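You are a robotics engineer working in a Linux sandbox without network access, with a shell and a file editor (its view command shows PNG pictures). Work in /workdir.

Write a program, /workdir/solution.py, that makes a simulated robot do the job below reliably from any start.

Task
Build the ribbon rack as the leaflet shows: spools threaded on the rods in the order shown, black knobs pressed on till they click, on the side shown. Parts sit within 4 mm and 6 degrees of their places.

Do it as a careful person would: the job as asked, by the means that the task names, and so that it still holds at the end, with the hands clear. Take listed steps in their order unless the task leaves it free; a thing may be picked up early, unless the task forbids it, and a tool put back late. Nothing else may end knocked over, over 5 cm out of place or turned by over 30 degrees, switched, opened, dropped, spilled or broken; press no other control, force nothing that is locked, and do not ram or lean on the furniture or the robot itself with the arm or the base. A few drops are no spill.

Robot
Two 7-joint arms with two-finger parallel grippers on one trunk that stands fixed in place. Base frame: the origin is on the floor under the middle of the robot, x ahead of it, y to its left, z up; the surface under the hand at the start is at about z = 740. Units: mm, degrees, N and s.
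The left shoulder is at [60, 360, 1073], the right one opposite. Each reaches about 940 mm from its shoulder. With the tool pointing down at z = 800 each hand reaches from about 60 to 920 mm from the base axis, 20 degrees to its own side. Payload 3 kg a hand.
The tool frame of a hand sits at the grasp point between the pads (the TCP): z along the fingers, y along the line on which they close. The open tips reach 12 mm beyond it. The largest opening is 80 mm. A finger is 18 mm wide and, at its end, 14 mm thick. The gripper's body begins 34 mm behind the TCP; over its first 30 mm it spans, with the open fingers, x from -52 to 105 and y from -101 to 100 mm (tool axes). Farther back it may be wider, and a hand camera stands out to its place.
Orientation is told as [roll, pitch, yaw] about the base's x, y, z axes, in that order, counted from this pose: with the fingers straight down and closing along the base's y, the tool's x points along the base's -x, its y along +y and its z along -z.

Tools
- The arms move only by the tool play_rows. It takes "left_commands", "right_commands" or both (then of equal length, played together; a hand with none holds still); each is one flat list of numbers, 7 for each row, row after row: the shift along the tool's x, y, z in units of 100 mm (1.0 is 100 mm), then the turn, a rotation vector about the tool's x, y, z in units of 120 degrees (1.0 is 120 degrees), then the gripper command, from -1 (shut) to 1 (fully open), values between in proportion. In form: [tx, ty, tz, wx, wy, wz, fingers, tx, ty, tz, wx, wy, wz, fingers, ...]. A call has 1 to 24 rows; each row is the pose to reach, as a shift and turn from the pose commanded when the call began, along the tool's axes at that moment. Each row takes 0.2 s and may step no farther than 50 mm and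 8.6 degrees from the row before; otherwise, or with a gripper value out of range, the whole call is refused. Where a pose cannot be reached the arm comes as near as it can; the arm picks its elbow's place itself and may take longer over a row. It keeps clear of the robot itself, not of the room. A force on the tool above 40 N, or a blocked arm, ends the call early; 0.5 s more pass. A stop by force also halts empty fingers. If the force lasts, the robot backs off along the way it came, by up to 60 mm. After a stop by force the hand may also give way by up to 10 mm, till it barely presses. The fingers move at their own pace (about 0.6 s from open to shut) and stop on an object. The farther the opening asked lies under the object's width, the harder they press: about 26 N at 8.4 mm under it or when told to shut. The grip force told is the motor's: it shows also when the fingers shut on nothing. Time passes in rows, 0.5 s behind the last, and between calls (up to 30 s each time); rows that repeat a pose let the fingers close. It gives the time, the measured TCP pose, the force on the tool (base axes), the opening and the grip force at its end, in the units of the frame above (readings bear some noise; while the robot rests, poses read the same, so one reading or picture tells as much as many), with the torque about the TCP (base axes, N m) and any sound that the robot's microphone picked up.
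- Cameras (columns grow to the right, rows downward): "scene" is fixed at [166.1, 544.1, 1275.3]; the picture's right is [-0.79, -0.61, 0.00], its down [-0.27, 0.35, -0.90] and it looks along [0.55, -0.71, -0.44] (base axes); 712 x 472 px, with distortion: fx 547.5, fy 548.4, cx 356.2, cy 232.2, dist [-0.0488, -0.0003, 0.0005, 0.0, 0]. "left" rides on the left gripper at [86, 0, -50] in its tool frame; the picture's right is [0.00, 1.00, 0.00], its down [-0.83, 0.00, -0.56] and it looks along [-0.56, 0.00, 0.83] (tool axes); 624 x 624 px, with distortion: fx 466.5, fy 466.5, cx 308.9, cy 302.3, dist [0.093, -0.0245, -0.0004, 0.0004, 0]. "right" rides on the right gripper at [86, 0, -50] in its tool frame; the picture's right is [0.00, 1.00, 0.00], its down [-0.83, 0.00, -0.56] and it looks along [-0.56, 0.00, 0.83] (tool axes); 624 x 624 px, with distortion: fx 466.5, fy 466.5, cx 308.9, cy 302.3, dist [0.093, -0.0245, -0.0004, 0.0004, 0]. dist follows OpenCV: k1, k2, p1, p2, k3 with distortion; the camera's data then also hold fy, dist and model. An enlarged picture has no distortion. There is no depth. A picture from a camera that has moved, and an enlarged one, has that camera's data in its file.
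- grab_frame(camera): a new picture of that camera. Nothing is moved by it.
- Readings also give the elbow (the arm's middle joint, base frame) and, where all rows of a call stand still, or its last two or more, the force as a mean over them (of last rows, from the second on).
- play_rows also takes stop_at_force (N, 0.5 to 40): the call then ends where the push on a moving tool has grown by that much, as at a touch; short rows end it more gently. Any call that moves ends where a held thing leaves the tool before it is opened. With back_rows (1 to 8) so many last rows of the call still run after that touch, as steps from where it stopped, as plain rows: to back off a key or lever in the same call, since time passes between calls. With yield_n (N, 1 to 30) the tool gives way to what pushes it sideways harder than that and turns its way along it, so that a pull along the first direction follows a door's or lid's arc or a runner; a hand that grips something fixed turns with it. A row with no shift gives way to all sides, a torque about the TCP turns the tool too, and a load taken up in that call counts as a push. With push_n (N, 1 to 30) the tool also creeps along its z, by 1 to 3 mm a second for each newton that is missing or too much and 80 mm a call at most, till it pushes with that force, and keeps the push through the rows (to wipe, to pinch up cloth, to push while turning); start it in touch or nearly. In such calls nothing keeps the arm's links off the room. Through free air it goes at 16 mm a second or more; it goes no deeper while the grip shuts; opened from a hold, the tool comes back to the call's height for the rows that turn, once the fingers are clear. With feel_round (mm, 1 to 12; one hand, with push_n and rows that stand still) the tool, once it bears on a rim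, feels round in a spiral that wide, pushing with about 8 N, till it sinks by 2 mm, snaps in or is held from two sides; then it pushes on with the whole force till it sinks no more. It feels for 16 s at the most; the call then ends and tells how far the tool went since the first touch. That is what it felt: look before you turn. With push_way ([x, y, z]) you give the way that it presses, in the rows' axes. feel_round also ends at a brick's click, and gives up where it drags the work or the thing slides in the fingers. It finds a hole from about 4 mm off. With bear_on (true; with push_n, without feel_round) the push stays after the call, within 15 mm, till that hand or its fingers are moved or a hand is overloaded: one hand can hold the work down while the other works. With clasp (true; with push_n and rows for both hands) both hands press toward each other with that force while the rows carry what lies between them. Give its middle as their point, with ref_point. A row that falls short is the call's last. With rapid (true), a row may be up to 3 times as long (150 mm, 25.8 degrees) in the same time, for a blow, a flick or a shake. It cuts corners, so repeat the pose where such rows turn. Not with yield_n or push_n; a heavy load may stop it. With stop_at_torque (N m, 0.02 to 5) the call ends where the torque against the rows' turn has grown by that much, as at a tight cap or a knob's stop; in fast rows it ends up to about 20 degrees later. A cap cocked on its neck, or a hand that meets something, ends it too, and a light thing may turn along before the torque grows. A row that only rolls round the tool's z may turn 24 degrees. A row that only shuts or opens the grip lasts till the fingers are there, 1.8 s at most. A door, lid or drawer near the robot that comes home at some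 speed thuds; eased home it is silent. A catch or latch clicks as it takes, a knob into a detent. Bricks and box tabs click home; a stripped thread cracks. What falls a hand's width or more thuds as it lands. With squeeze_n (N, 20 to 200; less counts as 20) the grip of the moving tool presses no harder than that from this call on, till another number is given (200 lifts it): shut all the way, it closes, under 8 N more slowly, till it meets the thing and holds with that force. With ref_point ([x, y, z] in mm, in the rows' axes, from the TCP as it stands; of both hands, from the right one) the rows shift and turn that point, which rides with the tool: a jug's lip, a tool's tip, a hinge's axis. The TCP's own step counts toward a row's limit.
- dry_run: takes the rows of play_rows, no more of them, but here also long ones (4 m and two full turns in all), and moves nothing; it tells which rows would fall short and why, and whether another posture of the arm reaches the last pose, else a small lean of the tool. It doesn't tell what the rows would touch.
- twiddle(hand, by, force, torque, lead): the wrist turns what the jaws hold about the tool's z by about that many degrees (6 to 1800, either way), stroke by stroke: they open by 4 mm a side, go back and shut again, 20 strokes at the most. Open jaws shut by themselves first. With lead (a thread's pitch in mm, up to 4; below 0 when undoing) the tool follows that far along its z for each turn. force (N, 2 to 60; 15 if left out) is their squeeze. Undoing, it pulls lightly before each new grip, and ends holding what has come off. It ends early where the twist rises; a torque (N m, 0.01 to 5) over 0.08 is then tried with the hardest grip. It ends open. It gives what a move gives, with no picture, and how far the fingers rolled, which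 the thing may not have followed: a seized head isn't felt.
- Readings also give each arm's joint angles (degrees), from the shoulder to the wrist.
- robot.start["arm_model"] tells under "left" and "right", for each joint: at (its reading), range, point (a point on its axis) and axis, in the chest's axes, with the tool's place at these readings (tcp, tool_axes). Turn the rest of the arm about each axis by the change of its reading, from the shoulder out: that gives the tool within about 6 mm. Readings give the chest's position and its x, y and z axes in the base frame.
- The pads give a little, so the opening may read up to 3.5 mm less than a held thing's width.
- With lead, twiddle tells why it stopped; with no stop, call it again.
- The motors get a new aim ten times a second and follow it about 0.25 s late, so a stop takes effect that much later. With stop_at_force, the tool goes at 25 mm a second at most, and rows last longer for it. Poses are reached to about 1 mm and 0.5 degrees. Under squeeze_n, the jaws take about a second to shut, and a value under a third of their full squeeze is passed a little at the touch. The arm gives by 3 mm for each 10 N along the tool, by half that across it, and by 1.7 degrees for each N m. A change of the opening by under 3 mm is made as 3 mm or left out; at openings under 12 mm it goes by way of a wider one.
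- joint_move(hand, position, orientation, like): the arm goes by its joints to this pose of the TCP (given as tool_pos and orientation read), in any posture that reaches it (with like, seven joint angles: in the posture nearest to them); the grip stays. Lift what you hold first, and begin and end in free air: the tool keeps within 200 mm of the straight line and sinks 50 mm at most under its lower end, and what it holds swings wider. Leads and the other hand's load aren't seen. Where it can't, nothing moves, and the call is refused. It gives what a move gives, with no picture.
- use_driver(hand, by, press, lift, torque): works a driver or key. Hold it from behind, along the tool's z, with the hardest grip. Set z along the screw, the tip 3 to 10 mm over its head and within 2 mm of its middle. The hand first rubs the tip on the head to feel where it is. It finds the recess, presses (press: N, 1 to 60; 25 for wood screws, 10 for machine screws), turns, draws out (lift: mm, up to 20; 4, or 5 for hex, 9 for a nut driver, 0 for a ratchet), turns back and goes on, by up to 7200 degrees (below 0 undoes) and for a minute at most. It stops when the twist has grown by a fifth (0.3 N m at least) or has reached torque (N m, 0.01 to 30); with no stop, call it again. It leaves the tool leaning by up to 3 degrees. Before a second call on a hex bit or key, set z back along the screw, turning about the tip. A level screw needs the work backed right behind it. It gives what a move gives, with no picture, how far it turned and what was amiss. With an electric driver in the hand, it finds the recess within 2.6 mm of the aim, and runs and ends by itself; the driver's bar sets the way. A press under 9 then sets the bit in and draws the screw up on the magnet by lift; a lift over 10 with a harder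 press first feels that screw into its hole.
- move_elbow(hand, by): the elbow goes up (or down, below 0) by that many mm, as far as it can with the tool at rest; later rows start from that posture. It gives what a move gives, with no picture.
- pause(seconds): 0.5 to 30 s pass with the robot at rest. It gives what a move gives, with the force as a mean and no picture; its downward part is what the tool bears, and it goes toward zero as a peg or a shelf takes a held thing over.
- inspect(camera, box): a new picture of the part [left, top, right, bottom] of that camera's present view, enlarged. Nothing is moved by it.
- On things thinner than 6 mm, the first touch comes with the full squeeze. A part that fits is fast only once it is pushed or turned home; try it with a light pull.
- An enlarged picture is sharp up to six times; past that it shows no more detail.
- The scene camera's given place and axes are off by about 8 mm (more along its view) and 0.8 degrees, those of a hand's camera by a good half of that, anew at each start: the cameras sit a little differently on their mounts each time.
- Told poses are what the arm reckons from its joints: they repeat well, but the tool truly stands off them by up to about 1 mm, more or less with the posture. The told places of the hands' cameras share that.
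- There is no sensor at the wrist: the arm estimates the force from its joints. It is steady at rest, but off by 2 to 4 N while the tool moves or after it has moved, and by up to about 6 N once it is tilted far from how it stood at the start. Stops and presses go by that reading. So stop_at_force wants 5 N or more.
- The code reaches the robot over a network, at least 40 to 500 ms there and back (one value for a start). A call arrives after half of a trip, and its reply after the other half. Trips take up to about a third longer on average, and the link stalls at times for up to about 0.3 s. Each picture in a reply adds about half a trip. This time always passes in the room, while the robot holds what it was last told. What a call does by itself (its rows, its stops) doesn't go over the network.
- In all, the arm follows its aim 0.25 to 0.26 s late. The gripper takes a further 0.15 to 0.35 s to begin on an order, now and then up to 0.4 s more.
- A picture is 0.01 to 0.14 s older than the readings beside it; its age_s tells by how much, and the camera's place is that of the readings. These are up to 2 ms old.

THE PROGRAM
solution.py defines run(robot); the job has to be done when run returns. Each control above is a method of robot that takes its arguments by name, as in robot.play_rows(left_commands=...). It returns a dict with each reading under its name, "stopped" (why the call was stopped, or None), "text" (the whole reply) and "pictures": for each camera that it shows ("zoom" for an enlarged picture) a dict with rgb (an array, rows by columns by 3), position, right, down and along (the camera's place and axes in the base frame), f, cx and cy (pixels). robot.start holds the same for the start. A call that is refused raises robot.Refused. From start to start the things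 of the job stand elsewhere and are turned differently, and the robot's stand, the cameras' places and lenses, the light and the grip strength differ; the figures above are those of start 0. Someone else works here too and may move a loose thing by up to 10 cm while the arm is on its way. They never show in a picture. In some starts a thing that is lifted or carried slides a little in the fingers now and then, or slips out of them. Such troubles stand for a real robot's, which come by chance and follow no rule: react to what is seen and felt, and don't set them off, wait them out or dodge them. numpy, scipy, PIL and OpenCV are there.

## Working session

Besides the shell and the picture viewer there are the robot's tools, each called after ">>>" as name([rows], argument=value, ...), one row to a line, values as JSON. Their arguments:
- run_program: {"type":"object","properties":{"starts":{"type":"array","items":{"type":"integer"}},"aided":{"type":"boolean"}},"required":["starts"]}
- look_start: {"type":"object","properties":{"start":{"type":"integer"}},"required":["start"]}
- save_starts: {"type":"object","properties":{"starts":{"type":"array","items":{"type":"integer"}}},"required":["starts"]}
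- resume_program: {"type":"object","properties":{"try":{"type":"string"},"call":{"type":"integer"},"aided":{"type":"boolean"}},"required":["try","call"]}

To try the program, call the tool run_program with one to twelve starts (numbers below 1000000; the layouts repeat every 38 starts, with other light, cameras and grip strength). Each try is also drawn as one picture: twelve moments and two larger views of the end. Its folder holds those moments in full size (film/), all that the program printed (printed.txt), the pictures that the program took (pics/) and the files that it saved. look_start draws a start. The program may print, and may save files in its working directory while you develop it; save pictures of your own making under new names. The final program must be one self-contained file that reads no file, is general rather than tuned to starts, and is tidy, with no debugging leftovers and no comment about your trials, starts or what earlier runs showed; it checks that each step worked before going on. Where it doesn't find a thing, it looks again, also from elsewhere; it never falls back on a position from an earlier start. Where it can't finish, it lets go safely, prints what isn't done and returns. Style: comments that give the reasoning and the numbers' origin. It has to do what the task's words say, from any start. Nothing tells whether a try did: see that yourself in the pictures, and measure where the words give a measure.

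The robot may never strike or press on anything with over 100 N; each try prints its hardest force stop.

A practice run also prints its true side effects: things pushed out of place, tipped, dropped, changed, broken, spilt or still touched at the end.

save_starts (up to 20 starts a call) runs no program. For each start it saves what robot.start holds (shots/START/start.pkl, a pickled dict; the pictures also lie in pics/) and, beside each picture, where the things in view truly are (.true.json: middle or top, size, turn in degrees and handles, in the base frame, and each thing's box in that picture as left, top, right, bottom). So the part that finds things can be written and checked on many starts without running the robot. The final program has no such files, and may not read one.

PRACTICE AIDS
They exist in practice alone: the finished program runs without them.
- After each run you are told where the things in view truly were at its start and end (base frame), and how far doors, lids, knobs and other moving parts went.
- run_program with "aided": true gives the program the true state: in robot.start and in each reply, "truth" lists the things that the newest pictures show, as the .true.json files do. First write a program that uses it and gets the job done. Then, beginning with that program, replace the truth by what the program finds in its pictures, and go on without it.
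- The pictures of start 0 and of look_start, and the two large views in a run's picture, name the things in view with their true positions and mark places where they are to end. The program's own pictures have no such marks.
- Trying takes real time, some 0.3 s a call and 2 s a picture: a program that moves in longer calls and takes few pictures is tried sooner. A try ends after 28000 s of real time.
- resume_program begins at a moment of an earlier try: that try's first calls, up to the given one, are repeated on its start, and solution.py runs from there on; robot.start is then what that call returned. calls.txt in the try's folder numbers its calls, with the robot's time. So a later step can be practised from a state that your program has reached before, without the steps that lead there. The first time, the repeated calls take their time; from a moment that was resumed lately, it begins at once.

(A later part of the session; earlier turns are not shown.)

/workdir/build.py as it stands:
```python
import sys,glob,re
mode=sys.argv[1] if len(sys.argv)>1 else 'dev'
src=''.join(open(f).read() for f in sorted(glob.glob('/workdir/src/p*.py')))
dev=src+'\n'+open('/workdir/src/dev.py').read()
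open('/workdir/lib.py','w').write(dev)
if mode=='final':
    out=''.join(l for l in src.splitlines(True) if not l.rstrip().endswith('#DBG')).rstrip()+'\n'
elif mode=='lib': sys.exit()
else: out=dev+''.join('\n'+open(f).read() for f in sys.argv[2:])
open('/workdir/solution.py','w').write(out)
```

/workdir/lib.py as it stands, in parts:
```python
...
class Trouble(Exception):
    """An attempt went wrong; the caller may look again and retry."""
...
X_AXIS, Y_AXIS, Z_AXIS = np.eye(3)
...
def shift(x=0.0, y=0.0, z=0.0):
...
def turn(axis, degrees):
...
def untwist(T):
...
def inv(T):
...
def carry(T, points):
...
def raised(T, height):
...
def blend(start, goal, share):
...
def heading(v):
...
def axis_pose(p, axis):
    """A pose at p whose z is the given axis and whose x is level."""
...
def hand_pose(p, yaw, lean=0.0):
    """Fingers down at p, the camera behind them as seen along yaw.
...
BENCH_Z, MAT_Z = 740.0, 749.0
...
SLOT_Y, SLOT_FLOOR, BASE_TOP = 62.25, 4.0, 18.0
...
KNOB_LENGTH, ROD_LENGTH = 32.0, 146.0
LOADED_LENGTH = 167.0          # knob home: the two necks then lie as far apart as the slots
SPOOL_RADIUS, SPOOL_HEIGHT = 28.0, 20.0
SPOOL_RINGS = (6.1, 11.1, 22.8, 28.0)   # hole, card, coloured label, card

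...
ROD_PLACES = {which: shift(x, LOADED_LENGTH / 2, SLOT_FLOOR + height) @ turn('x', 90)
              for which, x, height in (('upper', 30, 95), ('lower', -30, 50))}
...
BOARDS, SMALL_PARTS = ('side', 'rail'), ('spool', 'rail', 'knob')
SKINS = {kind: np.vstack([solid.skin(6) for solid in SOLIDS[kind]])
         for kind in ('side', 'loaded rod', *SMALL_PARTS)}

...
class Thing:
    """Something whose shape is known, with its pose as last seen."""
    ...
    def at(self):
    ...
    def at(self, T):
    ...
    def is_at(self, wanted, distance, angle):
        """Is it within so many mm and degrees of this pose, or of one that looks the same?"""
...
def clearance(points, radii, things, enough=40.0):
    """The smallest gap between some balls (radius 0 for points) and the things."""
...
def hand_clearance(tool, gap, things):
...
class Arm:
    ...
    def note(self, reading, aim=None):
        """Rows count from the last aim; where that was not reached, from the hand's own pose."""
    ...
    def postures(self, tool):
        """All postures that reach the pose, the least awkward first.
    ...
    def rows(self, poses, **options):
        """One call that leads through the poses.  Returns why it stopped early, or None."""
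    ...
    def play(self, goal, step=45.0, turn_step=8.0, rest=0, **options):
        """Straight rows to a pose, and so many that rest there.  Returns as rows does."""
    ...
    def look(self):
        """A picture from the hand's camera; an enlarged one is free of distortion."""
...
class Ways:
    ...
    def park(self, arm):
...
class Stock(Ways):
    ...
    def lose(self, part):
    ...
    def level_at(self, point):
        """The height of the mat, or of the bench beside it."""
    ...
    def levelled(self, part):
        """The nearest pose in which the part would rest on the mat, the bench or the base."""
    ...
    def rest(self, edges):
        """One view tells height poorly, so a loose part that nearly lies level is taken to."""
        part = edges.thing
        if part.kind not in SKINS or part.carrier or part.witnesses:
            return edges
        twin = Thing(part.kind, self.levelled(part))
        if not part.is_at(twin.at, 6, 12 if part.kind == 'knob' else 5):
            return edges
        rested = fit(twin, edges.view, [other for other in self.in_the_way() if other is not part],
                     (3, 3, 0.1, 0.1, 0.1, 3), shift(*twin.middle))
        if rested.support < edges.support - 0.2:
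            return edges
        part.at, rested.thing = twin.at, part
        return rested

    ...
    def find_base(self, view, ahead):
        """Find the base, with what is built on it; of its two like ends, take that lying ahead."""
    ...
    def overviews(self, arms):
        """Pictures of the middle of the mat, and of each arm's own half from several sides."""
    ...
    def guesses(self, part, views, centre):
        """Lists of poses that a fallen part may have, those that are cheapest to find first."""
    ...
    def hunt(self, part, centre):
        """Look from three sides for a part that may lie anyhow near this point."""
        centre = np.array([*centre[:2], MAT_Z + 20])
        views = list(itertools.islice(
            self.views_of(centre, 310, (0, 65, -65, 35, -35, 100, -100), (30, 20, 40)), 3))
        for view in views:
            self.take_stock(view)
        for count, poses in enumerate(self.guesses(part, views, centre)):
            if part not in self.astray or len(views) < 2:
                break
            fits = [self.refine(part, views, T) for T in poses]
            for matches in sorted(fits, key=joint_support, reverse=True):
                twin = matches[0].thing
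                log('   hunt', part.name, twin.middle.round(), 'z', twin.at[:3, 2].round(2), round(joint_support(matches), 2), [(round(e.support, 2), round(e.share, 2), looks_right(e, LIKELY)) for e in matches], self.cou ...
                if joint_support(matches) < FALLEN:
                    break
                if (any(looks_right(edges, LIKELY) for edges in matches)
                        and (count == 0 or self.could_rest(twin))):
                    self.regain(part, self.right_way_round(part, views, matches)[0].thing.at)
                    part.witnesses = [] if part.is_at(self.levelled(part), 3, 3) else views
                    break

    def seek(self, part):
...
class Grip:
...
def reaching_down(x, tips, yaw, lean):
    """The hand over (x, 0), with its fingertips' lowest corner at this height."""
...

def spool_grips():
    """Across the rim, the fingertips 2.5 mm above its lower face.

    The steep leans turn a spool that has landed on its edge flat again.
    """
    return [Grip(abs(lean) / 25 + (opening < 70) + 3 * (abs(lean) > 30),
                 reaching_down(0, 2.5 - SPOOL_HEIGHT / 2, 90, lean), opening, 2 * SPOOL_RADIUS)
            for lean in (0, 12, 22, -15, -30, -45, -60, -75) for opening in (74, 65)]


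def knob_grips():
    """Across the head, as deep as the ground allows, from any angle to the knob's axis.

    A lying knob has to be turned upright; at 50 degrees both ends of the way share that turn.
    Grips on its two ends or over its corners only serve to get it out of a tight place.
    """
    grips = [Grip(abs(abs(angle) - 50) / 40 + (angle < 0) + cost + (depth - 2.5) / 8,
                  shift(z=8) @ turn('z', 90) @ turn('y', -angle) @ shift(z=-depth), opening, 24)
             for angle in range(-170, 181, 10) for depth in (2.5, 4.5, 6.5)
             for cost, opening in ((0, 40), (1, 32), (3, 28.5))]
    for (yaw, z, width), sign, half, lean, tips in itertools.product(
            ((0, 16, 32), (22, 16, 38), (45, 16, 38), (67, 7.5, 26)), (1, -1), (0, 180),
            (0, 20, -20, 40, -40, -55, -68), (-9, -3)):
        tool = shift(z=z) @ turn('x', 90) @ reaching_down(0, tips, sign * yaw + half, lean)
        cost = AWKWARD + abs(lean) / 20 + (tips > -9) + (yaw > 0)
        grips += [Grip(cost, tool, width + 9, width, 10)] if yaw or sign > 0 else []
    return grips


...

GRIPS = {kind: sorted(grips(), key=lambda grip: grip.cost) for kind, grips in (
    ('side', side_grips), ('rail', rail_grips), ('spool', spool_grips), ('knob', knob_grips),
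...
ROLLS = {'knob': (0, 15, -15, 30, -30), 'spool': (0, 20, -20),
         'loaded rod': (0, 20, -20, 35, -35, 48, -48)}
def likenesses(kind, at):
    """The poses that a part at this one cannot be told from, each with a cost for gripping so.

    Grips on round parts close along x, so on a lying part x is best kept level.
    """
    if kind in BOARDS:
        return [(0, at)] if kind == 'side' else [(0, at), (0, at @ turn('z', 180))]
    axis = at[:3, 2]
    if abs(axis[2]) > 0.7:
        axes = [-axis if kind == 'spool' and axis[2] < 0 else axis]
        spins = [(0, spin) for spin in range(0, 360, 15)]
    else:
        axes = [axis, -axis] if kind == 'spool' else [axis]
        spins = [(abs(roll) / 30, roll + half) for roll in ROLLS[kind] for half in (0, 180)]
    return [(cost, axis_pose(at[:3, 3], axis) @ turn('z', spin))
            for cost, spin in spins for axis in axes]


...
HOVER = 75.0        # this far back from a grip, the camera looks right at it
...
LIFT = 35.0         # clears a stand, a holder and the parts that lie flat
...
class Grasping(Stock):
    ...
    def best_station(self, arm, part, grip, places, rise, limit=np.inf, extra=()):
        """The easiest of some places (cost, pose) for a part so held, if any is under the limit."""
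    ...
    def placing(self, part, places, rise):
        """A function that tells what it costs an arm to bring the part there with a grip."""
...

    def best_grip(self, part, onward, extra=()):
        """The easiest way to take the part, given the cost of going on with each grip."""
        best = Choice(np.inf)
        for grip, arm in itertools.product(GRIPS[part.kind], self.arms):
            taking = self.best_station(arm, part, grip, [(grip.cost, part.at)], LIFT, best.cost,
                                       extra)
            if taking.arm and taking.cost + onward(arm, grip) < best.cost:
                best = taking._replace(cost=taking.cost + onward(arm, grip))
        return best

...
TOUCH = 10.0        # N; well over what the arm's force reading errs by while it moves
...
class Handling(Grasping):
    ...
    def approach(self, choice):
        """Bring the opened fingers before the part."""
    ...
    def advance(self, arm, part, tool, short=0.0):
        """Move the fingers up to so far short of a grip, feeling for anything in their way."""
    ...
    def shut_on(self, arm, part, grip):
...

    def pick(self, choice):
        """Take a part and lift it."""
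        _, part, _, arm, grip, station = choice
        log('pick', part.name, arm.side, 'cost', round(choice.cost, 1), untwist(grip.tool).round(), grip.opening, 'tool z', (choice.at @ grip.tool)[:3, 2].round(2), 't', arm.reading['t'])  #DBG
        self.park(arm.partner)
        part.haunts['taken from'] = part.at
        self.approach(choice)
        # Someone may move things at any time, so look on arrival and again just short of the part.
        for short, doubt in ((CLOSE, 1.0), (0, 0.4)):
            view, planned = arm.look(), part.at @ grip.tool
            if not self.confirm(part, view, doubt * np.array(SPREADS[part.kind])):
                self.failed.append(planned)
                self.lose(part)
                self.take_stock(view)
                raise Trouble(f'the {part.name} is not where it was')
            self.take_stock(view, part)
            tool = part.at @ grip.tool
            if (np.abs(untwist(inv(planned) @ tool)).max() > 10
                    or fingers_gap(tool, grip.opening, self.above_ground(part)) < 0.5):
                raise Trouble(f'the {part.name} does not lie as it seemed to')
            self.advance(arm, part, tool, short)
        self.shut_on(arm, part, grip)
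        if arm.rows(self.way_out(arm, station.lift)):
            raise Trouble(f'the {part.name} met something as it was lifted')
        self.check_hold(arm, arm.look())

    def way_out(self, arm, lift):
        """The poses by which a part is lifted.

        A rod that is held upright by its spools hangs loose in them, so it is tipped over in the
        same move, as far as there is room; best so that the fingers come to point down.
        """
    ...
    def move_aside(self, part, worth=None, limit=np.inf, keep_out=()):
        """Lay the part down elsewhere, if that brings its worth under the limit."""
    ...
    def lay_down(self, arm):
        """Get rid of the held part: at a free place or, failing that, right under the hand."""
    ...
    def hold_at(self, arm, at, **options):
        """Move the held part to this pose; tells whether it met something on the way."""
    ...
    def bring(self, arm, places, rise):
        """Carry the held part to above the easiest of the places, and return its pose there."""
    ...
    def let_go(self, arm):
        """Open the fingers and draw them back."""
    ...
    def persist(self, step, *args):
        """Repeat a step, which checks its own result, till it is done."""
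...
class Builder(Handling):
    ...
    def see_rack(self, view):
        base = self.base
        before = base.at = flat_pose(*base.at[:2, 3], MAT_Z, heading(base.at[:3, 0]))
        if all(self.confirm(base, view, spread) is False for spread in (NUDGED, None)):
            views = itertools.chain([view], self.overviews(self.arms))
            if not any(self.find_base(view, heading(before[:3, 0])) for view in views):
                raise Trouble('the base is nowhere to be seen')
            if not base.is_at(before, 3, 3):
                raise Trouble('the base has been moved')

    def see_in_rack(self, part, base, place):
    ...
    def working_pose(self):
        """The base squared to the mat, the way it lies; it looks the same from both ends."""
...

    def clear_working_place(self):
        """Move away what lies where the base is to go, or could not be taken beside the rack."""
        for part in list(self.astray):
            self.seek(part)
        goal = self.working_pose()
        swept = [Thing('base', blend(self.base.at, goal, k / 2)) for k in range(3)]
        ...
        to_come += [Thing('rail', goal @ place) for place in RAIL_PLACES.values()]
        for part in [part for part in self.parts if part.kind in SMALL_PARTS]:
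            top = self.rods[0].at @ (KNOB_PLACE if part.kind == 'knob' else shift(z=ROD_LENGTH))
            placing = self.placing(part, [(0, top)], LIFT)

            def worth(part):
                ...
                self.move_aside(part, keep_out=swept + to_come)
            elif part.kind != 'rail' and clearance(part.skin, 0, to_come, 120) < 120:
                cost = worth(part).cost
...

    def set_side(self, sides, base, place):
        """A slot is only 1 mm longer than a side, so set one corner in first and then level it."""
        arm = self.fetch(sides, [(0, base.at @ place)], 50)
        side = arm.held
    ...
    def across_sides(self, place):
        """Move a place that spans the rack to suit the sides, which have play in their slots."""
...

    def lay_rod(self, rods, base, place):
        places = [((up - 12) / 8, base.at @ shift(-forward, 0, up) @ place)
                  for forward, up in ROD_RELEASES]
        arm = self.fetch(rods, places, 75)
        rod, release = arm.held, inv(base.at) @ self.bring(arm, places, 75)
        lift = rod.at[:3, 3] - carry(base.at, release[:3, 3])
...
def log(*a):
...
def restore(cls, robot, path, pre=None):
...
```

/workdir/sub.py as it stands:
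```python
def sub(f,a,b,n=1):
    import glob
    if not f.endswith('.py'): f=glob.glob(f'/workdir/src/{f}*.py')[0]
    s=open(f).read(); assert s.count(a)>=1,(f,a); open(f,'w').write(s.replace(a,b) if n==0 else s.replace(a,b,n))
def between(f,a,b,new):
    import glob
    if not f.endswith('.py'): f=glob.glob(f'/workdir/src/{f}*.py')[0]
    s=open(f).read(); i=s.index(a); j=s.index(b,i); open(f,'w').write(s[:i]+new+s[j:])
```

```bash
cd /workdir && cat src/p4_vision.py | sed -n 1,260p
```

```text
# --------------------------------------------------------------------------
# Seeing: a known shape is found by laying its edges on those of a picture
# --------------------------------------------------------------------------

def loop(corners):
    return list(zip(corners, corners[1:] + corners[:1]))


def rectangle(xs, ys, z):
    return loop([(xs[0], ys[0], z), (xs[1], ys[0], z), (xs[1], ys[1], z), (xs[0], ys[1], z)])


def board(outline):
    """The edges of a board 12 thick that is sawn to this outline, midway on their bevels."""
    faces = [loop([(x, y, z) for x, z in outline]) for y in (-5.7, 5.7)]
    return faces[0] + faces[1] + [((x, -5.7, z), (x, 5.7, z)) for x, z in outline]


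def circles(rings):
    """Short chords stand for circles; they are set out so that their middles lie on them."""
    lines = []
    for radius, z in rings:
        count = int(12 + 1.5 * radius)
        lines += loop(list(ring(radius / np.cos(np.pi / count), z, count)))
    return lines


def sampled(lines, spacing):
    """Points along the lines, and the lines' directions there."""
    points, directions = [], []
    for a, b in np.array(lines, float):
        count = max(int(np.linalg.norm(b - a) / spacing), 1)
        points.append(a + np.outer((np.arange(count) + 0.5) / count, b - a))
        directions.append(np.tile(unit(b - a), (count, 1)))
    return np.vstack(points), np.vstack(directions)


def loaded_profile(middle):
    return KNOB_PROFILE[1:-1] + middle + [(r, LOADED_LENGTH - z) for r, z in KNOB_PROFILE[-2:0:-1]]


# The outlines of turned parts.  Between its flanges a spool shows the ribbon, which lies deeper,
# and in a picture the light eats into a black knob's outline.
RIBBON_RADIUS = 27.1
PROFILES = {'knob': [(r - 0.15, np.clip(z, 0.1, KNOB_LENGTH - 0.1)) for r, z in KNOB_PROFILE[1:-1]],
            'rod': ROD_PROFILE[1:-1],
            'spool': [(RIBBON_RADIUS, -8.5), (RIBBON_RADIUS, 8.5)],
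            'loaded rod': loaded_profile([(RIBBON_RADIUS, 34), (RIBBON_RADIUS, 131)])}
EDGES = {
    'layout': sampled(rectangle(MAT_X, MAT_Y, 0)
                      + sum((rectangle((x - 24, x + 24), (y - 24, y + 24), 9) for x, y in HOLDERS), []) * 3
                      + sum((rectangle((-99, 99), (y - 17.3, y + 17.3), 12) for y in STANDS), [])
                      + [np.add(line, (0, y, 0)) for line in board(SIDE_OUTLINE) for y in STANDS], 8),
    'base': sampled(sum((rectangle((-102, 102), (-85, 85), z) for z in (0, BASE_TOP)), [])
                    + sum((rectangle((-90.5, 90.5), (y - 6.5, y + 6.5), BASE_TOP)
                           for y in (-SLOT_Y, SLOT_Y)), []), 4),
    'side': sampled(board([(90, 0), (-90, 0)] + SIDE_OUTLINE), 3),
    'side in a slot': sampled(board([(90, 13), (-90, 13)] + SIDE_OUTLINE), 3),
    # Long straight edges are everywhere, so a rail's ends count threefold.
    'rail': sampled([(a, b) for a, b in board(RAIL_OUTLINE)
                     for _ in range(3 if abs(a[0] + b[0]) == 160 else 1)], 3),
    'spool': sampled(circles((r, z) for r in SPOOL_RINGS for z in (-10, 10)), 9),
    'knob': sampled(circles(PROFILES['knob']), 9),
    'rod': sampled(circles(PROFILES['rod']), 9),
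    'loaded rod': sampled(circles(loaded_profile([(SPOOL_RADIUS, z)
                                                  for z in range(33, 134, 20)])), 9),
}


def flanks(profile, eye):
    """The straight parts of a turned thing's outline, as seen from the eye (in its frame)."""
    lines = []
    for (r0, z0), (r1, z1) in zip(profile, profile[1:]):
        if abs(z1 - z0) > 4:
            grazing = (r0 + (r1 - r0) * (eye[2] - z0) / (z1 - z0)) / (np.hypot(*eye[:2]) + 1e-9)
            for sign in (1, -1):
                a = np.arctan2(eye[1], eye[0]) + sign * np.arccos(np.clip(grazing, -1, 1))
                lines.append([(r * np.cos(a), r * np.sin(a), z) for r, z in ((r0, z0), (r1, z1))])
    return sampled(lines, 2)


def edge_field(image):
    """An image's edges as complex numbers: twice the direction across, and a strength up to 1."""
    shade = np.log(image + 25)
    slope = cv2.Sobel(shade, cv2.CV_32F, 1, 0) + 1j * cv2.Sobel(shade, cv2.CV_32F, 0, 1)
    field = (slope ** 2).sum(2)
    return field / (np.abs(field) + 0.25)


class View:
    """A picture from a hand's camera."""

    def __init__(self, arm, picture):
        self.arm, self.tool = arm, arm.tool
        self.f, self.centre = picture['f'], np.array([picture['cx'], picture['cy']])
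        self.image = cv2.GaussianBlur(np.float32(picture['rgb']), (0, 0), 0.8)
        self.size = np.array(self.image.shape[1::-1])
        self.hands = arm.hand[:2] + arm.partner.hand

    @property
    def pose(self):
        return self.tool @ CAMERA @ twist(self.arm.mount)

    def project(self, points):
        local = carry(inv(self.pose), points)
        return local[..., :2] / np.maximum(local[..., 2:], 1e-3) * self.f + self.centre

    def colours(self, pixels, image=None):
        """The picture's colours at a table of pixel positions."""
        return cv2.remap(self.image if image is None else image, np.float32(pixels), None,
                         cv2.INTER_LINEAR, borderMode=cv2.BORDER_REPLICATE)

    def colour(self, points):
        """The median colour of some points in the room."""
        return np.median(self.colours(self.project(points)[None])[0], 0)

    def edge_maps(self):
        """For eight directions: how well an edge within a few pixels runs that way.

        Where edges abound, as in the wood's grain, they count less.
        """
        field, maps = edge_field(self.image), []
        for way in np.arange(8) * np.pi / 8:
            along = np.maximum((field * np.exp(-2j * way)).real, 0) ** 2 / (np.abs(field) + 1e-6)
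            near = cv2.GaussianBlur(cv2.dilate(np.float32(along), np.ones((5, 5))), (0, 0), 1.5)
            maps.append(near - 0.5 * cv2.GaussianBlur(near, (0, 0), 15))
        return np.array(maps)

    def hidden(self, points, things, grow):
        """Which points lie behind one of the things."""
        eye, found = self.pose[:3, 3], np.zeros(len(points), bool)
        rays = unit(points - eye)
        for thing in things:
            back = inv(thing.at)
            for solid in thing.solids:
                miss = np.linalg.norm(np.cross(rays, carry(thing.at, solid.middle) - eye), axis=1)
                near = np.flatnonzero((miss < solid.radius + 3 * abs(grow)) & ~found)
                if len(near):
                    found[near] = solid.blocks(carry(back, eye), carry(back, points[near]), grow)
        return found

    def shows(self, points, things=()):
        """Which points are in the picture and not behind a hand or these things."""
        pixels = self.project(points)
        inside = ((pixels > 6) & (pixels < self.size - 7)).all(1)
        # Stop short of the points, so that what they rest on does not count as hiding them.
        short = points[inside] + 4 * unit(self.pose[:3, 3] - points[inside])
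        inside[inside] = ~self.hidden(short, [*self.hands, *things], 0.8)
        return inside


class Edges:
    """The edges of a thing that a view should show, and where the picture has them."""

    def __init__(self, view, thing, others):
        self.view, self.thing = view, thing
        eye = view.pose[:3, 3]
        points, directions = EDGES[thing.kind]
        if thing.kind == 'side':
            slots = [other for other in others if other.kind in ('base', 'stand')]
            if clearance(carry(thing.at, [(0, 0, 6)]), 0, slots) < 0:
                points, directions = EDGES['side in a slot']
        own = np.ones(len(points), bool)       # the points that the thing itself may hide
        if thing.kind in PROFILES:
            more = flanks(PROFILES[thing.kind], carry(inv(thing.at), eye))
            points, directions = np.vstack([points, more[0]]), np.vstack([directions, more[1]])
            own = np.r_[own, np.hypot(*more[0][:, :2].T) < RIBBON_RADIUS - 1]
        world, along = carry(thing.at, points), directions @ thing.at[:3, :3].T
        rays = unit(world - eye)
        across = np.cross(rays, along)
        keep = np.linalg.norm(across, axis=1) > 0.25           # not seen end-on
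        keep &= ~(own & view.hidden(world - rays, [thing], -0.45 if thing.kind in BOARDS else -0.15))
        if thing.kind == 'knob':       # black on black: only its outline can be seen
            beside = [view.hidden(world + 50 * rays + side * unit(across), [thing], 0)
                      for side in (1, -1)]
            keep &= ~(beside[0] & beside[1])
        self.share = keep.sum()
        keep &= view.shows(world, [other for other in others if other is not thing])
        self.share = keep.sum() / max(self.share, 1)           # how much of it is in view
        self.points = points[keep]
        step = unit(view.project(world + 0.1 * along) - view.project(world))[keep]
        self.normals = step[:, ::-1] * [1, -1]
        for rider in others:           # what is built on the base helps to place it
            if rider.carrier is thing and thing.kind == 'base':
                more = Edges(view, rider, others)
                self.points = np.vstack([self.points, carry(rider.place, more.points)])
                self.normals = np.vstack([self.normals, more.normals])
        self.found = self.pixels
        self.weights = np.zeros(len(self.points))

    @property
    def pixels(self):
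        return self.view.project(carry(self.thing.at, self.points))

    @property
    def misses(self):
        """How far the picture's edges lie from the thing's, in pixels."""
        return ((self.found - self.pixels) * self.normals).sum(1)

    def rates(self, frame):
        """Pixels that each edge moves per mm or degree that the thing moves in this frame."""
        camera, world = self.view.pose, carry(self.thing.at, self.points)
        local = carry(inv(camera), world)
        slope = (self.normals * local[:, :2]).sum(1) / local[:, 2]
        pull = np.c_[self.normals, -slope] * self.view.f / local[:, 2:] @ camera[:3, :3].T
        return np.c_[pull @ frame[:3, :3],
                     np.radians(np.cross(world - frame[:3, 3], pull)) @ frame[:3, :3]]

    def contrast(self, reach):
        """Across each edge, pixel by pixel: the step in colour as a share of the brightness."""
        lines = self.pixels[:, None] + self.normals[:, None] * np.arange(-reach - 1, reach + 2)[:, None]
        along = self.normals[:, None, ::-1] * [1.5, -1.5]
        left, middle, right = (self.view.colours(lines + k * along) for k in (-1, 0, 1))
        mean = (left + middle + right) / 3
        step = np.linalg.norm(mean[:, 2:] - mean[:, :-2], axis=2)
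        step -= 0.5 * np.linalg.norm(left - right, axis=2)[:, 1:-1]     # an edge that runs another way
        return np.maximum(step, 0) / (mean.mean((1, 2))[:, None] + 40)

    def match(self, reach):
        """Pair each edge with the picture's nearest strong one."""
        steps = self.contrast(reach + 1)
        before, here, after = steps[:, :-2], steps[:, 1:-1], steps[:, 2:]
        offsets = np.arange(-reach, reach + 1)
        merit = np.sqrt(here) * np.exp(-(offsets / reach) ** 2) * (here >= before) * (here > after)
        best = np.arange(len(steps)), merit.argmax(1)
        fine = (after - before)[best] / (2 * np.maximum(2 * here - before - after, 1e-6)[best])
        self.found = self.pixels + self.normals * (offsets[best[1]] + np.clip(fine, -0.5, 0.5))[:, None]
        self.weights = (merit[best] > 0) * np.clip((here[best] - 0.03) / 0.07, 0, 1)

    @property
    def support(self):
        """The share of the edges that the picture bears out, to 0.6 mm or a pixel and a bit."""
        if len(self.points) < 12:
            return 0.0
        pixels_per_mm = self.view.f / np.linalg.norm(self.thing.middle - self.view.pose[:3, 3])
        return np.mean(self.weights * (np.abs(self.misses) < max(1.2, 0.6 * pixels_per_mm)))


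class Guess:
    """Where a thing is thought to be, give or take (x, y, z, and turns about them).

    The spread counts along the given frame's axes.  By default that lies at the thing's middle
    and has the thing's own axes, for a board with z turned up however the board lies.
    """

    def __init__(self, thing, spread, frame=None):
        self.thing, self.spread = thing, np.array(spread, float)
        if frame is None:
            frame = (flat_pose(*thing.middle, heading(thing.at[:3, 0])) if thing.kind in BOARDS
                     else pose(thing.at[:3, :3], thing.middle))
        self.frame = frame
        self.relative = inv(self.frame) @ thing.at
        self.change = np.zeros(6)

    @property
    def moved_frame(self):
        return shift(*(self.frame[:3, :3] @ self.change[:3])) @ self.frame

    def move(self, by):
        self.change = self.change + by
```

```bash
cd /workdir && cp -r src src_bak7 && cat > e1.py <<'E'
from sub import *
sub('p2','''SPOOL_RINGS =''','''SPOOL_PLAY = LOADED_LENGTH - 2 * KNOB_LENGTH - 5 * SPOOL_HEIGHT
SPOOL_RINGS =''')
sub('p2','''         for kind in ('side', 'loaded rod', *SMALL_PARTS)}''','''         for kind in ('base', 'side', 'loaded rod', *SMALL_PARTS)}''')
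sub('p6','''        if part.kind not in SKINS or part.carrier or part.witnesses:''','''        if part.kind in ('base', 'rod') or part.carrier or part.witnesses:''')
between('p7','def spool_grips():','def knob_grips():','''def spool_grips():
    """Across the rim, the fingertips 2.5 mm above its lower face.

    The steep leans turn a spool that has landed on its edge flat again.  Higher up, or 5 mm
    short of its middle, the pads still hold, which helps under the ledge.
    """
    return [Grip(abs(lean) / 25 + (opening < 70) + 3 * (abs(lean) > 30) + 2 * (tips > 3) + short / 2,
                 shift(y=np.copysign(short, -lean)) @ reaching_down(0, tips - 10, 90, lean),
                 opening, 2 * SPOOL_RADIUS)
            for lean in (0, 12, 22, -15, -30, -45, -60, -75) for opening in (74, 65)
            for tips, short in ((2.5, 0), (2.5, 5), (8, 0), (8, 5))]


''')
between('p7','GRIPS = {kind','ROLLS =','''def rod_end_grips(z):
    """Across the head or knob at this end, clear of the side; enough to lead that end about."""
    return [Grip(abs(abs(lean) - 90) / 30 + depth / 4 + (opening < 35),
                 hand_pose((0, 0, z), 90, lean) @ shift(z=-depth), opening, 24)
            for lean in (-90, 90, -70, 70, -110, 110, -50, 50, -130, 130) for depth in (2, 6)
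            for opening in (38, 31)]


def base_grips():
    """The base is too wide for the fingers, but their shut tips can press on it."""
    return [Grip(abs(x + 30) / 30 + abs(y) / 10 + abs(lean) / 15,
                 shift(y=y) @ reaching_down(x, BASE_TOP + 3, yaw, lean), 0, 0)
            for x in (-30, -60, 0) for y in (0, 20, -20) for yaw in (0, 90) for lean in (0, 15)]


GRIPS = {kind: sorted(grips(), key=lambda grip: grip.cost) for kind, grips in (
    ('base', base_grips), ('side', side_grips), ('rail', rail_grips), ('spool', spool_grips),
    ('knob', knob_grips), ('loaded rod', rod_grips))}
''')
sub('p7','''    if kind in BOARDS:
        return [(0, at)] if kind == 'side' else [(0, at), (0, at @ turn('z', 180))]
''','''    if kind not in ROLLS:
        return [(0, at), (0, at @ turn('z', 180))] if kind == 'rail' else [(0, at)]
''')
sub('p7','''    def best_grip(self, part, onward, extra=()):''','''    def best_grip(self, part, onward, extra=(), grips=None):''')
sub('p7','''itertools.product(GRIPS[part.kind], self.arms):''','''itertools.product(grips or GRIPS[part.kind], self.arms):''')
sub('p7','''    def pick(self, choice):
        """Take a part and lift it."""
        _, part, _, arm, grip, station = choice
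''','''    def take(self, choice):
        """Shut the fingers on a part."""
        _, part, _, arm, grip, _ = choice
''')
sub('p7','''        self.shut_on(arm, part, grip)
        if arm.rows(self.way_out(arm, station.lift)):
''','''        self.shut_on(arm, part, grip)

    def pick(self, choice):
        """Take a part and lift it."""
        part, arm = choice.part, choice.arm
        self.take(choice)
        if part.kind == 'loaded rod' and part.at[2, 2] > 0.9:      # it sinks in its spools
            part.at = raised(part.at, -SPOOL_PLAY)
        if arm.rows(self.way_out(arm, choice.station.lift)):
''')
sub('p8','''            views = itertools.chain([view], self.overviews(self.arms))
            if not any(self.find_base(view, heading(before[:3, 0])) for view in views):
                raise Trouble('the base is nowhere to be seen')
            if not base.is_at(before, 3, 3):
                raise Trouble('the base has been moved')
''','''            self.find_rack(view)
            if not base.is_at(before, 3, 3):
                raise Trouble('the base has been moved')

    def find_rack(self, view):
        views = itertools.chain([view], self.overviews(self.arms))
        if not any(self.find_base(view, heading(self.base.at[:3, 0])) for view in views):
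            raise Trouble('the base is nowhere to be seen')
''')
sub('p8','''    def clear_working_place(self):
        """Move away what lies where the base is to go, or could not be taken beside the rack."""
''','''    def room_to_roll(self, part):
        """How far a knob that lies on the mat can roll before it leaves that, up to 12 mm."""
        head, way = carry(part.at, (0, 0, 7)), np.cross(part.at[:3, 2], Z_AXIS)
        if part.kind != 'knob' or self.level_at(head) < MAT_Z:
            return np.inf
        return min((abs(length) for length in range(-12, 13)
                    if self.level_at(head + length * way) < MAT_Z), default=np.inf)

    def clear_working_place(self):
        """Move away what lies where the base is to go, or could not be taken beside the rack.

        First come knobs on the mat's very edge, which the least jolt sends off the bench.
        """
''')
sub('p8','''        for part in [part for part in self.parts if part.kind in SMALL_PARTS]:
            top =''','''        small_parts = [part for part in self.parts if part.kind in SMALL_PARTS]
        for part in sorted(small_parts, key=self.room_to_roll):
            top =''')
sub('p8','''            elif part.kind != 'rail' and clearance(part.skin, 0, to_come, 120) < 120:''','''            elif self.room_to_roll(part) < np.inf:
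                self.move_aside(part, worth, np.inf, swept + to_come)
            elif part.kind != 'rail' and clearance(part.skin, 0, to_come, 120) < 120:''')
sub('p8','''    def set_side(self, sides, base, place):
        """A slot is only 1 mm longer than a side, so set one corner in first and then level it."""
''','''    def draw_out_base(self):
        """Press on the base and draw it toward the working place; the pads grip best."""
        base = self.base
        for arm in self.arms:
            if arm.held:
                self.lay_down(arm)
        way = shift(*0.7 * (self.working_pose() - base.at)[:3, 3])
        choice = self.best_grip(base, self.placing(base, [(0, way @ base.at)], LIFT))
        arm = choice.arm
        if arm is None:
            raise Trouble('no hand gets at the base')
        log('DRAW', arm.side, untwist(choice.grip.tool).round(), way[:3, 3].round())  #DBG
        self.park(arm.partner)
        self.approach(choice)
        self.see_rack(arm.look())
        self.advance(arm, base, base.at @ choice.grip.tool)
        arm.play(raised(arm.aim, -8), step=1, stop_at_force=6)
        arm.play(way @ arm.aim, step=3, rest=1, push_n=7)
        arm.play(arm.aim @ shift(z=-HOVER), step=15, rest=1)
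        arm.note(arm.reading)      # the pushing has shifted the robot's aim
        base.at = way @ base.at
        self.find_rack(arm.look())

    def set_side(self, sides, base, place):
        """A slot is only 1 mm longer than a side, so set one corner in first and then level it."""
        room = [thing for thing in self.furniture if thing.kind == 'room']
        if clearance(carry(base.at @ place, SKINS['side']), 0, room) < 14:      # under the ledge
            self.draw_out_base()
''')
sub('p8','''    def lay_rod(self, rods, base, place):
        places =''','''    def ease_in(self, rod, home):
        """Lead a rod that lies on the sides into its notches by its higher end, if a grip fits."""
        end = max((4, LOADED_LENGTH - 4), key=lambda z: carry(rod.at, (0, 0, z))[2])
        places = [((up - 4) / 8, raised(home, up)) for up in (4, 12, 17)]
        grips = sorted(rod_end_grips(end), key=lambda grip: grip.cost)
        choice = self.best_grip(rod, self.placing(rod, places, LIFT), grips=grips)
        log('EASE', end, round(choice.cost, 1))  #DBG
        if choice.arm:
            arm = choice.arm
            self.take(choice)
            goal = self.best_station(arm, rod, arm.present_grip, places, LIFT).at
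            # The pads square the rod to the rack, while its other end stays where it rests.
            arm.play(raised(arm.aim, 4), stop_at_force=TOUCH)
            if goal is not None:
                height = max(carry(rod.at, (0, 0, end))[2] - goal[2, 3], 0)
                self.hold_at(arm, raised(goal, height), step=3, turn_step=2, stop_at_force=TOUCH)
                self.hold_at(arm, goal, step=3, stop_at_force=7)
            self.let_go(arm)
            rod.at = home
        return choice.arm is not None

    def lay_rod(self, rods, base, place):
        rod, home = rods[0], base.at @ self.across_sides(place)
        if not rod.carrier and rod.is_at(home, 45, 20) and self.ease_in(rod, home):
            return rod
        places =''')
sub('p8','''        rod, release = arm.held, inv(base.at) @ self.bring(arm, places, 75)''','''        release = inv(base.at) @ self.bring(arm, places, 75)''')
E
python e1.py && python build.py lib && grep -n "rest(\|'layout'" src/*.py | head -20; grep -n "" runs/041_start16/log.txt | sed -n '1036,1046p' | cut -c1-200
```

```text
src/p2_kit.py:96:SOLIDS['layout'] = [Solid(solid.corners + (0, y, 0))
src/p4_vision.py:50:    'layout': sampled(rectangle(MAT_X, MAT_Y, 0)
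src/p4_vision.py:362:        upper = np.abs(points[:, 2] - top) < (7 if kind == 'layout' else 0.1)
src/p6_stock.py:16:           'loaded rod': (3, 3, 3, 2, 2, 0.01), 'layout': (4, 4, 4, 0.4, 0.4, 1)}
src/p6_stock.py:124:    def rest(self, edges):
src/p6_stock.py:163:            edges = self.rest(max(fits, key=lambda edges: edges.support))
src/p6_stock.py:194:        edges = self.rest(fit_views(part, [view] + part.witnesses, self.in_the_way(),
src/p6_stock.py:223:        places = Plan(view, MAT_Z + 6).likely_places('layout', 6, np.arange(-5, 5.5, 1), 4)
src/p6_stock.py:224:        fits = [fit(Thing('layout', T), view, [], SPREADS['layout']) for T in places]
src/p6_stock.py:363:    def could_rest(self, thing):
src/p6_stock.py:384:                log('   hunt', part.name, twin.middle.round(), 'z', twin.at[:3, 2].round(2), round(joint_support(matches), 2), [(round(e.support, 2), round(e.share, 2), looks_right(e, LIKELY)) for e in matches], self.could_rest(twin))  #DBG
src/p6_stock.py:388:                        and (count == 0 or self.could_rest(twin))):
1036:   peaks [0.42 0.39 0.39 0.38 0.37 0.36]
1037:   peaks [0.48 0.38 0.37 0.35 0.35 0.34]
1038:   peaks [0.42 0.36 0.35 0.34 0.34 0.32]
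1039:   hunt loaded rod [665. -34. 825.] z [ 0.1  -0.99  0.06] 0.76 [(np.float32(0.84), np.float64(1.0), True), (np.float32(0.76), np.float64(1.0), True), (np.float32(0.71), np.float64(1.0), True)] Tr
1040:   found loaded rod [-76.3   5.9  75.7] x [-0.01 -0.06 -1.  ] z [ 0.1  -0.99  0.06]
1041:   peaks [0.39 0.39 0.38 0.38 0.37 0.37]
1042:   peaks [0.4  0.4  0.39 0.38 0.37 0.35]
1043:   peaks [0.39 0.37 0.37 0.36 0.35 0.34]
1044:costs [inf]
1045:TROUBLE no grip takes the loaded rod to its place
1046:costs [inf]
```

```bash
cd /workdir && cat > e2.py <<'E'
from sub import *
sub('p6','''        for count, poses in enumerate(self.guesses(part, views, centre)):
            if part not in self.astray or len(views) < 2:
                break
            fits =''','''        if part not in self.astray or len(views) < 2:
            return
        for count, poses in enumerate(self.guesses(part, views, centre)):
            fits =''')
sub('p6','''                    part.witnesses = [] if part.is_at(self.levelled(part), 3, 3) else views
                    break
''','''                    part.witnesses = [] if part.is_at(self.levelled(part), 3, 3) else views
                    return
''')
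E
python e2.py; cat > x9.py <<'E'
def run(robot):
    w = restore(Builder, robot, '/workdir/runs/041_start16/state_21.pkl', 423)
    r = robot.pause(seconds=0.5)
    for a in w.arms: a.note(r); a.asked_gap = a.gap
    rod = w.rods[1]; rod.at = w.base.at @ ROD_PLACES['lower']; w.lose(rod)
    w.persist(w.build, [rod], w.base, ROD_PLACES['lower'], w.lay_rod)
E
python build.py dev x9.py
```

```text
(no output)
```

>>> resume_program(try="041_start16", call=422, aided=true)

```text
start 16: the program crashed; ended at 925 s after 21 calls; force stops 0; side effects: none; picture: runs/048_start16/film.png
truly, at the start (base frame, mm): ribbon rack base middle [718.0, -39.0, 758.0], turned -88.0 degrees; notched rack side middle [738.0, 100.0, 811.0], turned -88.0 degrees; cross rail middle [638.0, 137.0, 759.0], turned 7.0 degrees; ribbon rod middle [559.0, 66.0, 822.0], turned -88.0 degrees; small red ribbon spool middle [690.0, -350.0, 759.0], turned -117.0 degrees; small orange ribbon spool middle [520.0, 206.0, 759.0], turned 67.0 degrees; small yellow ribbon spool middle [602.0, -236.0, 759.0], turned 124.0 degrees; small green ribbon spool middle [716.0, 206.0, 759.0], turned 10.0 degrees; small teal ribbon spool middle [812.0, -294.0, 759.0], turned -88.0 degrees; notched rack side middle [747.0, -176.0, 811.0], turned -88.0 degrees; cross rail middle [785.0, -226.0, 759.0], turned 177.0 degrees; ribbon rod middle [566.0, -154.0, 822.0], turned -88.0 degrees; small blue ribbon spool middle [795.0, 222.0, 759.0], turned -88.0 degrees; small purple ribbon spool middle [603.0, -392.0, 759.0], turned -75.0 degrees; small pink ribbon spool middle [589.0, 292.0, 759.0], turned -180.0 degrees; small white ribbon spool middle [772.0, -392.0, 759.0], turned 94.0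 degrees
truly, at the end (base frame, mm): ribbon rack base middle [693.0, -38.0, 758.0], turned -88.0 degrees; notched rack side middle [692.0, 24.0, 815.0], turned -88.0 degrees; cross rail middle [618.0, -42.0, 794.0], turned -88.0 degrees; ribbon rod middle [724.0, -28.0, 848.0], turned -178.0 degrees; small red ribbon spool middle [661.0, 5.0, 821.0], turned 9.0 degrees; small orange ribbon spool middle [663.0, -15.0, 822.0], turned 6.0 degrees; small yellow ribbon spool middle [665.0, -36.0, 824.0], turned -170.0 degrees; small green ribbon spool middle [667.0, -56.0, 825.0], turned -175.0 degrees; small teal ribbon spool middle [669.0, -76.0, 826.0], turned 180.0 degrees; notched rack side middle [696.0, -101.0, 815.0], turned -88.0 degrees; cross rail middle [770.0, -35.0, 874.0], turned -88.0 degrees; ribbon rod middle [664.0, -24.0, 825.0], turned -175.0 degrees; small blue ribbon spool middle [723.0, 4.0, 846.0], turned -178.0 degrees; small purple ribbon spool middle [724.0, -16.0, 846.0], turned 2.0 degrees; small pink ribbon spool middle [724.0, -39.0, 846.0], turned -179.0 degrees; small white ribbon spool middle [725.0, -60.0, 846.0], turned -178.0 degrees
Trouble: no grip takes the loaded rod to its place.
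Trouble: no grip takes the loaded rod to its place.
Trouble: no grip takes the loaded rod to its place.
Trouble: no grip takes the loaded rod to its place.
Trouble: no grip takes the loaded rod to its place.
Trouble: no grip takes the loaded rod to its place.
Trouble: no grip takes the loaded rod to its place.
Trouble: no grip takes the loaded rod to its place.
Traceback (most recent call last):
  File "solution.py", line 2823, in run
    w.persist(w.build, [rod], w.base, ROD_PLACES['lower'], w.lay_rod)
    ~~~~~~~~~^^^^^^^^^^^^^^^^^^^^^^^^^^^^^^^^^^^^^^^^^^^^^^^^^^^^^^^^
  File "solution.py", line 2302, in persist
    raise last
  File "solution.py", line 2297, in persist
    return step(*args)
  File "solution.py", line 2342, in build
    part = there[0] if there else set_in(astride or parts, carrier, place)
                                  ~~~~~~^^^^^^^^^^^^^^^^^^^^^^^^^^^^^^^^^^
  File "solution.py", line 2657, in lay_rod
    arm = self.fetch(rods, places, 75)
  File "solution.py", line 2139, in fetch
    self.pick(self.choose(parts, worth))
              ~~~~~~~~~~~^^^^^^^^^^^^^^
  File "solution.py", line 2158, in choose
    raise Trouble(f'no grip takes the {parts[0].name} to its place')
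<run_path>.Trouble: no grip takes the loaded rod to its place
```

```bash
cd /workdir && grep -E "EASE|found|TROUBLE" runs/048_start16/log.txt | head -5 | cut -c1-150; cat > q7.py <<'E'
from lib import *
w=restore(Builder,None,'runs/041_start16/state_21.pkl')
rod=w.rods[1]; rod.at=axis_pose(np.array([665,-34,825.]),[0.1,-0.99,0.06])@shift(z=-83.5)
home=w.base.at@w.across_sides(ROD_PLACES['lower'])
for nm,at0 in (('now',rod.at),('home',raised(home,4))):
  for end in (4,163):
    rows=[]
    for g in rod_end_grips(end):
        for c,at in likenesses('loaded rod',at0):
            tool=at@g.tool
            if tool[2,2]>0.3: continue
            things=w.things(rod)+[Thing('loaded rod',at,'self')]
            ends=tool@shift(z=-HOVER),raised(tool,LIFT)
            gaps=sorted((round(float(min(hand_clearance(T,g.opening,[t]) for T in ((tool,) if t.name=='self' else (tool,blend(tool,ends[0],.4),*ends)))),1),t.name) for t in things)
            rows.append((gaps[0][0],gaps[:3],g,at))
    rows.sort(key=lambda r:-r[0]); print(nm,end)
    for gap,gs,g,at in rows[:4]:
        tool=at@g.tool
        print('  ',gs,g.opening,round(g.cost,1),'z',tool[:3,2].round(2),'x',tool[:3,0].round(2),[len(a.postures(tool)) for a in w.arms],[bool(w.station(a,rod,at,g,LIFT)) for a in w.arms])
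E
python build.py lib; python q7.py
```

```text
   found loaded rod [-76.5   5.6  76.1] x [-0.   -0.07 -1.  ] z [ 0.09 -0.99  0.06]
EASE 163.0 inf
TROUBLE no grip takes the loaded rod to its place
EASE 163.0 inf
TROUBLE no grip takes the loaded rod to its place
now 4
   [(6.0, 'side'), (6.9, 'self'), (13.5, 'rail')] 38 2.8 z [-0.19 -0.71 -0.68] x [ 0.29 -0.7   0.65] [51, 0] [True, False]
   [(6.0, 'side'), (6.9, 'self'), (13.4, 'rail')] 38 2.8 z [-0.19 -0.71 -0.68] x [-0.29  0.7  -0.65] [85, 0] [True, False]
   [(5.6, 'side'), (6.9, 'self'), (10.5, 'loaded rod')] 38 2.8 z [-0.37 -0.72 -0.59] x [ 0.44 -0.69  0.57] [34, 0] [True, False]
   [(5.6, 'side'), (6.9, 'self'), (8.9, 'loaded rod')] 38 2.8 z [-0.37 -0.72 -0.59] x [-0.44  0.69 -0.57] [66, 0] [True, False]
now 163
   [(-1.2, 'side'), (7.0, 'self'), (9.4, 'loaded rod')] 38 1.5 z [ 0.74  0.03 -0.67] x [ 0.1  -0.99  0.06] [80, 335] [False, False]
   [(-1.2, 'side'), (7.0, 'self'), (9.4, 'loaded rod')] 38 1.5 z [ 0.74  0.03 -0.67] x [-0.1   0.99 -0.06] [130, 283] [False, False]
   [(-1.5, 'side'), (3.5, 'self'), (9.4, 'rail')] 31 1.5 z [ 0.74  0.03 -0.67] x [ 0.1  -0.99  0.06] [80, 335] [False, False]
   [(-1.5, 'side'), (3.5, 'self'), (9.3, 'rail')] 31 1.5 z [ 0.74  0.03 -0.67] x [-0.1   0.99 -0.06] [130, 283] [False, False]
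home 4
   [(1.5, 'side'), (4.6, 'rail'), (6.2, 'loaded rod')] 38 1.5 z [ 0.34  0.01 -0.94] x [ 0.03 -1.   -0.  ] [63, 83] [False, False]
   [(1.5, 'side'), (3.5, 'self'), (6.2, 'loaded rod')] 31 2.5 z [ 0.34  0.01 -0.94] x [ 0.03 -1.   -0.  ] [63, 83] [False, False]
   [(1.5, 'side'), (3.5, 'self'), (6.1, 'loaded rod')] 31 2.5 z [ 0.34  0.01 -0.94] x [-0.03  1.    0.  ] [96, 49] [False, False]
   [(1.1, 'side'), (4.6, 'rail'), (6.1, 'loaded rod')] 38 1.5 z [ 0.34  0.01 -0.94] x [-0.03  1.    0.  ] [96, 49] [False, False]
home 163
   [(0.8, 'side'), (1.5, 'rail'), (3.4, 'self')] 31 3.2 z [ 0.53  0.36 -0.77] x [-0.23  0.93  0.28] [62, 256] [False, False]
   [(0.7, 'side'), (4.9, 'rail'), (6.9, 'self')] 38 2.2 z [ 0.31  0.35 -0.88] x [ 0.15 -0.94 -0.32] [12, 118] [False, False]
   [(0.7, 'side'), (3.5, 'self'), (6.4, 'rail')] 31 3.2 z [ 0.31  0.35 -0.88] x [ 0.15 -0.94 -0.32] [12, 118] [False, False]
   [(0.7, 'side'), (4.9, 'rail'), (6.9, 'self')] 38 2.2 z [ 0.31  0.35 -0.88] x [-0.15  0.94  0.32] [49, 81] [False, False]
```

```bash
cd /workdir && cat > e3.py <<'E'
from sub import *
sub('p7','''    """Across the head or knob at this end, clear of the side; enough to lead that end about."""
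''','''    """Half the pads on the head or knob at this end, clear of the side; enough to lead it."""
''')
between('p8','    def ease_in(','    def lay_rod(','''    def ease_in(self, rod, home):
        """Lead a rod that lies on the sides into its notches, best by its higher end.

        Tells whether there was a grip for that.
        """
        places = [((up - 4) / 8, raised(home, up)) for up in (4, 12, 17)]
        for end in sorted((0, LOADED_LENGTH), key=lambda z: -carry(rod.at, (0, 0, z))[2]):
            choice = self.best_grip(rod, self.placing(rod, places, LIFT), grips=rod_end_grips(end))
            log('EASE', end, round(choice.cost, 1))  #DBG
            if choice.arm:
                break
        else:
            return False
        arm = choice.arm
        self.take(choice)
        goal = self.best_station(arm, rod, arm.present_grip, places, LIFT).at
        if goal is not None:
            # The pads square the rod to the rack, while its other end stays where it rests.
            arm.play(raised(arm.aim, 4), stop_at_force=TOUCH)
            height = max(carry(rod.at, (0, 0, end))[2] - goal[2, 3], 0)
            self.hold_at(arm, raised(goal, height), step=3, turn_step=2, stop_at_force=TOUCH)
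            self.hold_at(arm, goal, step=3, stop_at_force=7)
            rod.at = home
        self.let_go(arm)
        return True

''')
sub('p7','''    return [Grip(abs(abs(lean) - 90) / 30 + depth / 4 + (opening < 35),
                 hand_pose((0, 0, z), 90, lean) @ shift(z=-depth), opening, 24)
            for lean in (-90, 90, -70, 70, -110, 110, -50, 50, -130, 130) for depth in (2, 6)
            for opening in (38, 31)]''','''    return [Grip(abs(abs(lean) - 90) / 30 + depth / 4 + (opening < 35),
                 hand_pose((0, 0, z), 90, lean) @ shift(z=-depth), opening, 24)
            for lean in (-90, 90, -70, 70, -110, 110, -50, 50, -130, 130) for depth in (1, 5)
            for opening in (38, 31)]''')
E
python e3.py; python build.py lib; sed -i 's/for end in (4,163)/for end in (0,167)/; s/rows\[:4\]/rows[:2]/' q7.py; python q7.py; python build.py dev x9.py
```

```text
now 0
   [(6.9, 'loaded rod'), (7.0, 'self'), (7.8, 'side')] 38 1.9 z [ 0.04 -0.4  -0.92] x [-0.09  0.91 -0.4 ] [84, 18] [True, True]
   [(6.9, 'self'), (7.3, 'rail'), (7.3, 'side')] 38 2.6 z [ 0.07 -0.68 -0.73] x [ 0.07 -0.72  0.69] [83, 0] [True, False]
now 167
   [(1.6, 'side'), (3.5, 'self'), (11.7, 'rail')] 31 2.2 z [ 0.74  0.03 -0.67] x [ 0.1  -0.99  0.06] [80, 329] [False, False]
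   [(1.6, 'side'), (3.5, 'self'), (11.6, 'rail')] 31 2.2 z [ 0.74  0.03 -0.67] x [-0.1   0.99 -0.06] [130, 277] [False, False]
home 0
   [(4.4, 'side'), (4.7, 'rail'), (6.9, 'self')] 38 1.9 z [ 0.33 -0.33 -0.88] x [-0.09 -0.94  0.32] [77, 70] [True, True]
   [(4.4, 'side'), (4.6, 'rail'), (7.0, 'self')] 38 1.9 z [ 0.33 -0.33 -0.88] x [ 0.09  0.94 -0.32] [102, 22] [True, True]
home 167
   [(4.2, 'side'), (5.0, 'rail'), (7.0, 'self')] 38 1.9 z [ 0.31  0.35 -0.88] x [ 0.15 -0.94 -0.32] [12, 117] [True, True]
   [(4.2, 'side'), (5.1, 'rail'), (6.9, 'self')] 38 1.9 z [ 0.31  0.35 -0.88] x [-0.15  0.94  0.32] [47, 79] [True, True]
```

>>> resume_program(try="041_start16", call=422, aided=true)

```text
start 16: the program ran to its end; ended at 858 s after 21 calls; force stops 0; side effects: none; picture: runs/049_start16/film.png
truly, at the start (base frame, mm): ribbon rack base middle [718.0, -39.0, 758.0], turned -88.0 degrees; notched rack side middle [738.0, 100.0, 811.0], turned -88.0 degrees; cross rail middle [638.0, 137.0, 759.0], turned 7.0 degrees; ribbon rod middle [559.0, 66.0, 822.0], turned -88.0 degrees; small red ribbon spool middle [690.0, -350.0, 759.0], turned -117.0 degrees; small orange ribbon spool middle [520.0, 206.0, 759.0], turned 67.0 degrees; small yellow ribbon spool middle [602.0, -236.0, 759.0], turned 124.0 degrees; small green ribbon spool middle [716.0, 206.0, 759.0], turned 10.0 degrees; small teal ribbon spool middle [812.0, -294.0, 759.0], turned -88.0 degrees; notched rack side middle [747.0, -176.0, 811.0], turned -88.0 degrees; cross rail middle [785.0, -226.0, 759.0], turned 177.0 degrees; ribbon rod middle [566.0, -154.0, 822.0], turned -88.0 degrees; small blue ribbon spool middle [795.0, 222.0, 759.0], turned -88.0 degrees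; small purple ribbon spool middle [603.0, -392.0, 759.0], turned -75.0 degrees; small pink ribbon spool middle [589.0, 292.0, 759.0], turned -180.0 degrees; small white ribbon spool middle [772.0, -392.0, 759.0], turned 94.0 degrees
truly, at the end (base frame, mm): ribbon rack base middle [694.0, -38.0, 758.0], turned -88.0 degrees; notched rack side middle [692.0, 24.0, 815.0], turned -88.0 degrees; cross rail middle [618.0, -42.0, 794.0], turned -88.0 degrees; ribbon rod middle [724.0, -28.0, 848.0], turned -178.0 degrees; small red ribbon spool middle [660.0, 0.0, 801.0], turned 3.0 degrees; small orange ribbon spool middle [661.0, -20.0, 801.0], turned 2.0 degrees; small yellow ribbon spool middle [662.0, -40.0, 801.0], turned -178.0 degrees; small green ribbon spool middle [663.0, -61.0, 801.0], turned -178.0 degrees; small teal ribbon spool middle [664.0, -81.0, 801.0], turned -177.0 degrees; notched rack side middle [696.0, -101.0, 815.0], turned -88.0 degrees; cross rail middle [770.0, -35.0, 874.0], turned -88.0 degrees; ribbon rod middle [662.0, -30.0, 803.0], turned -177.0 degrees; small blue ribbon spool middle [723.0, 4.0, 846.0], turned -178.0 degrees; small purple ribbon spool middle [724.0, -16.0, 846.0], turned 2.0 degrees; small pink ribbon spool middle [724.0, -39.0, 846.0], turned -178.0 degrees; small white ribbon spool middle [726.0, -59.0, 846.0], turned -178.0 degrees
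```

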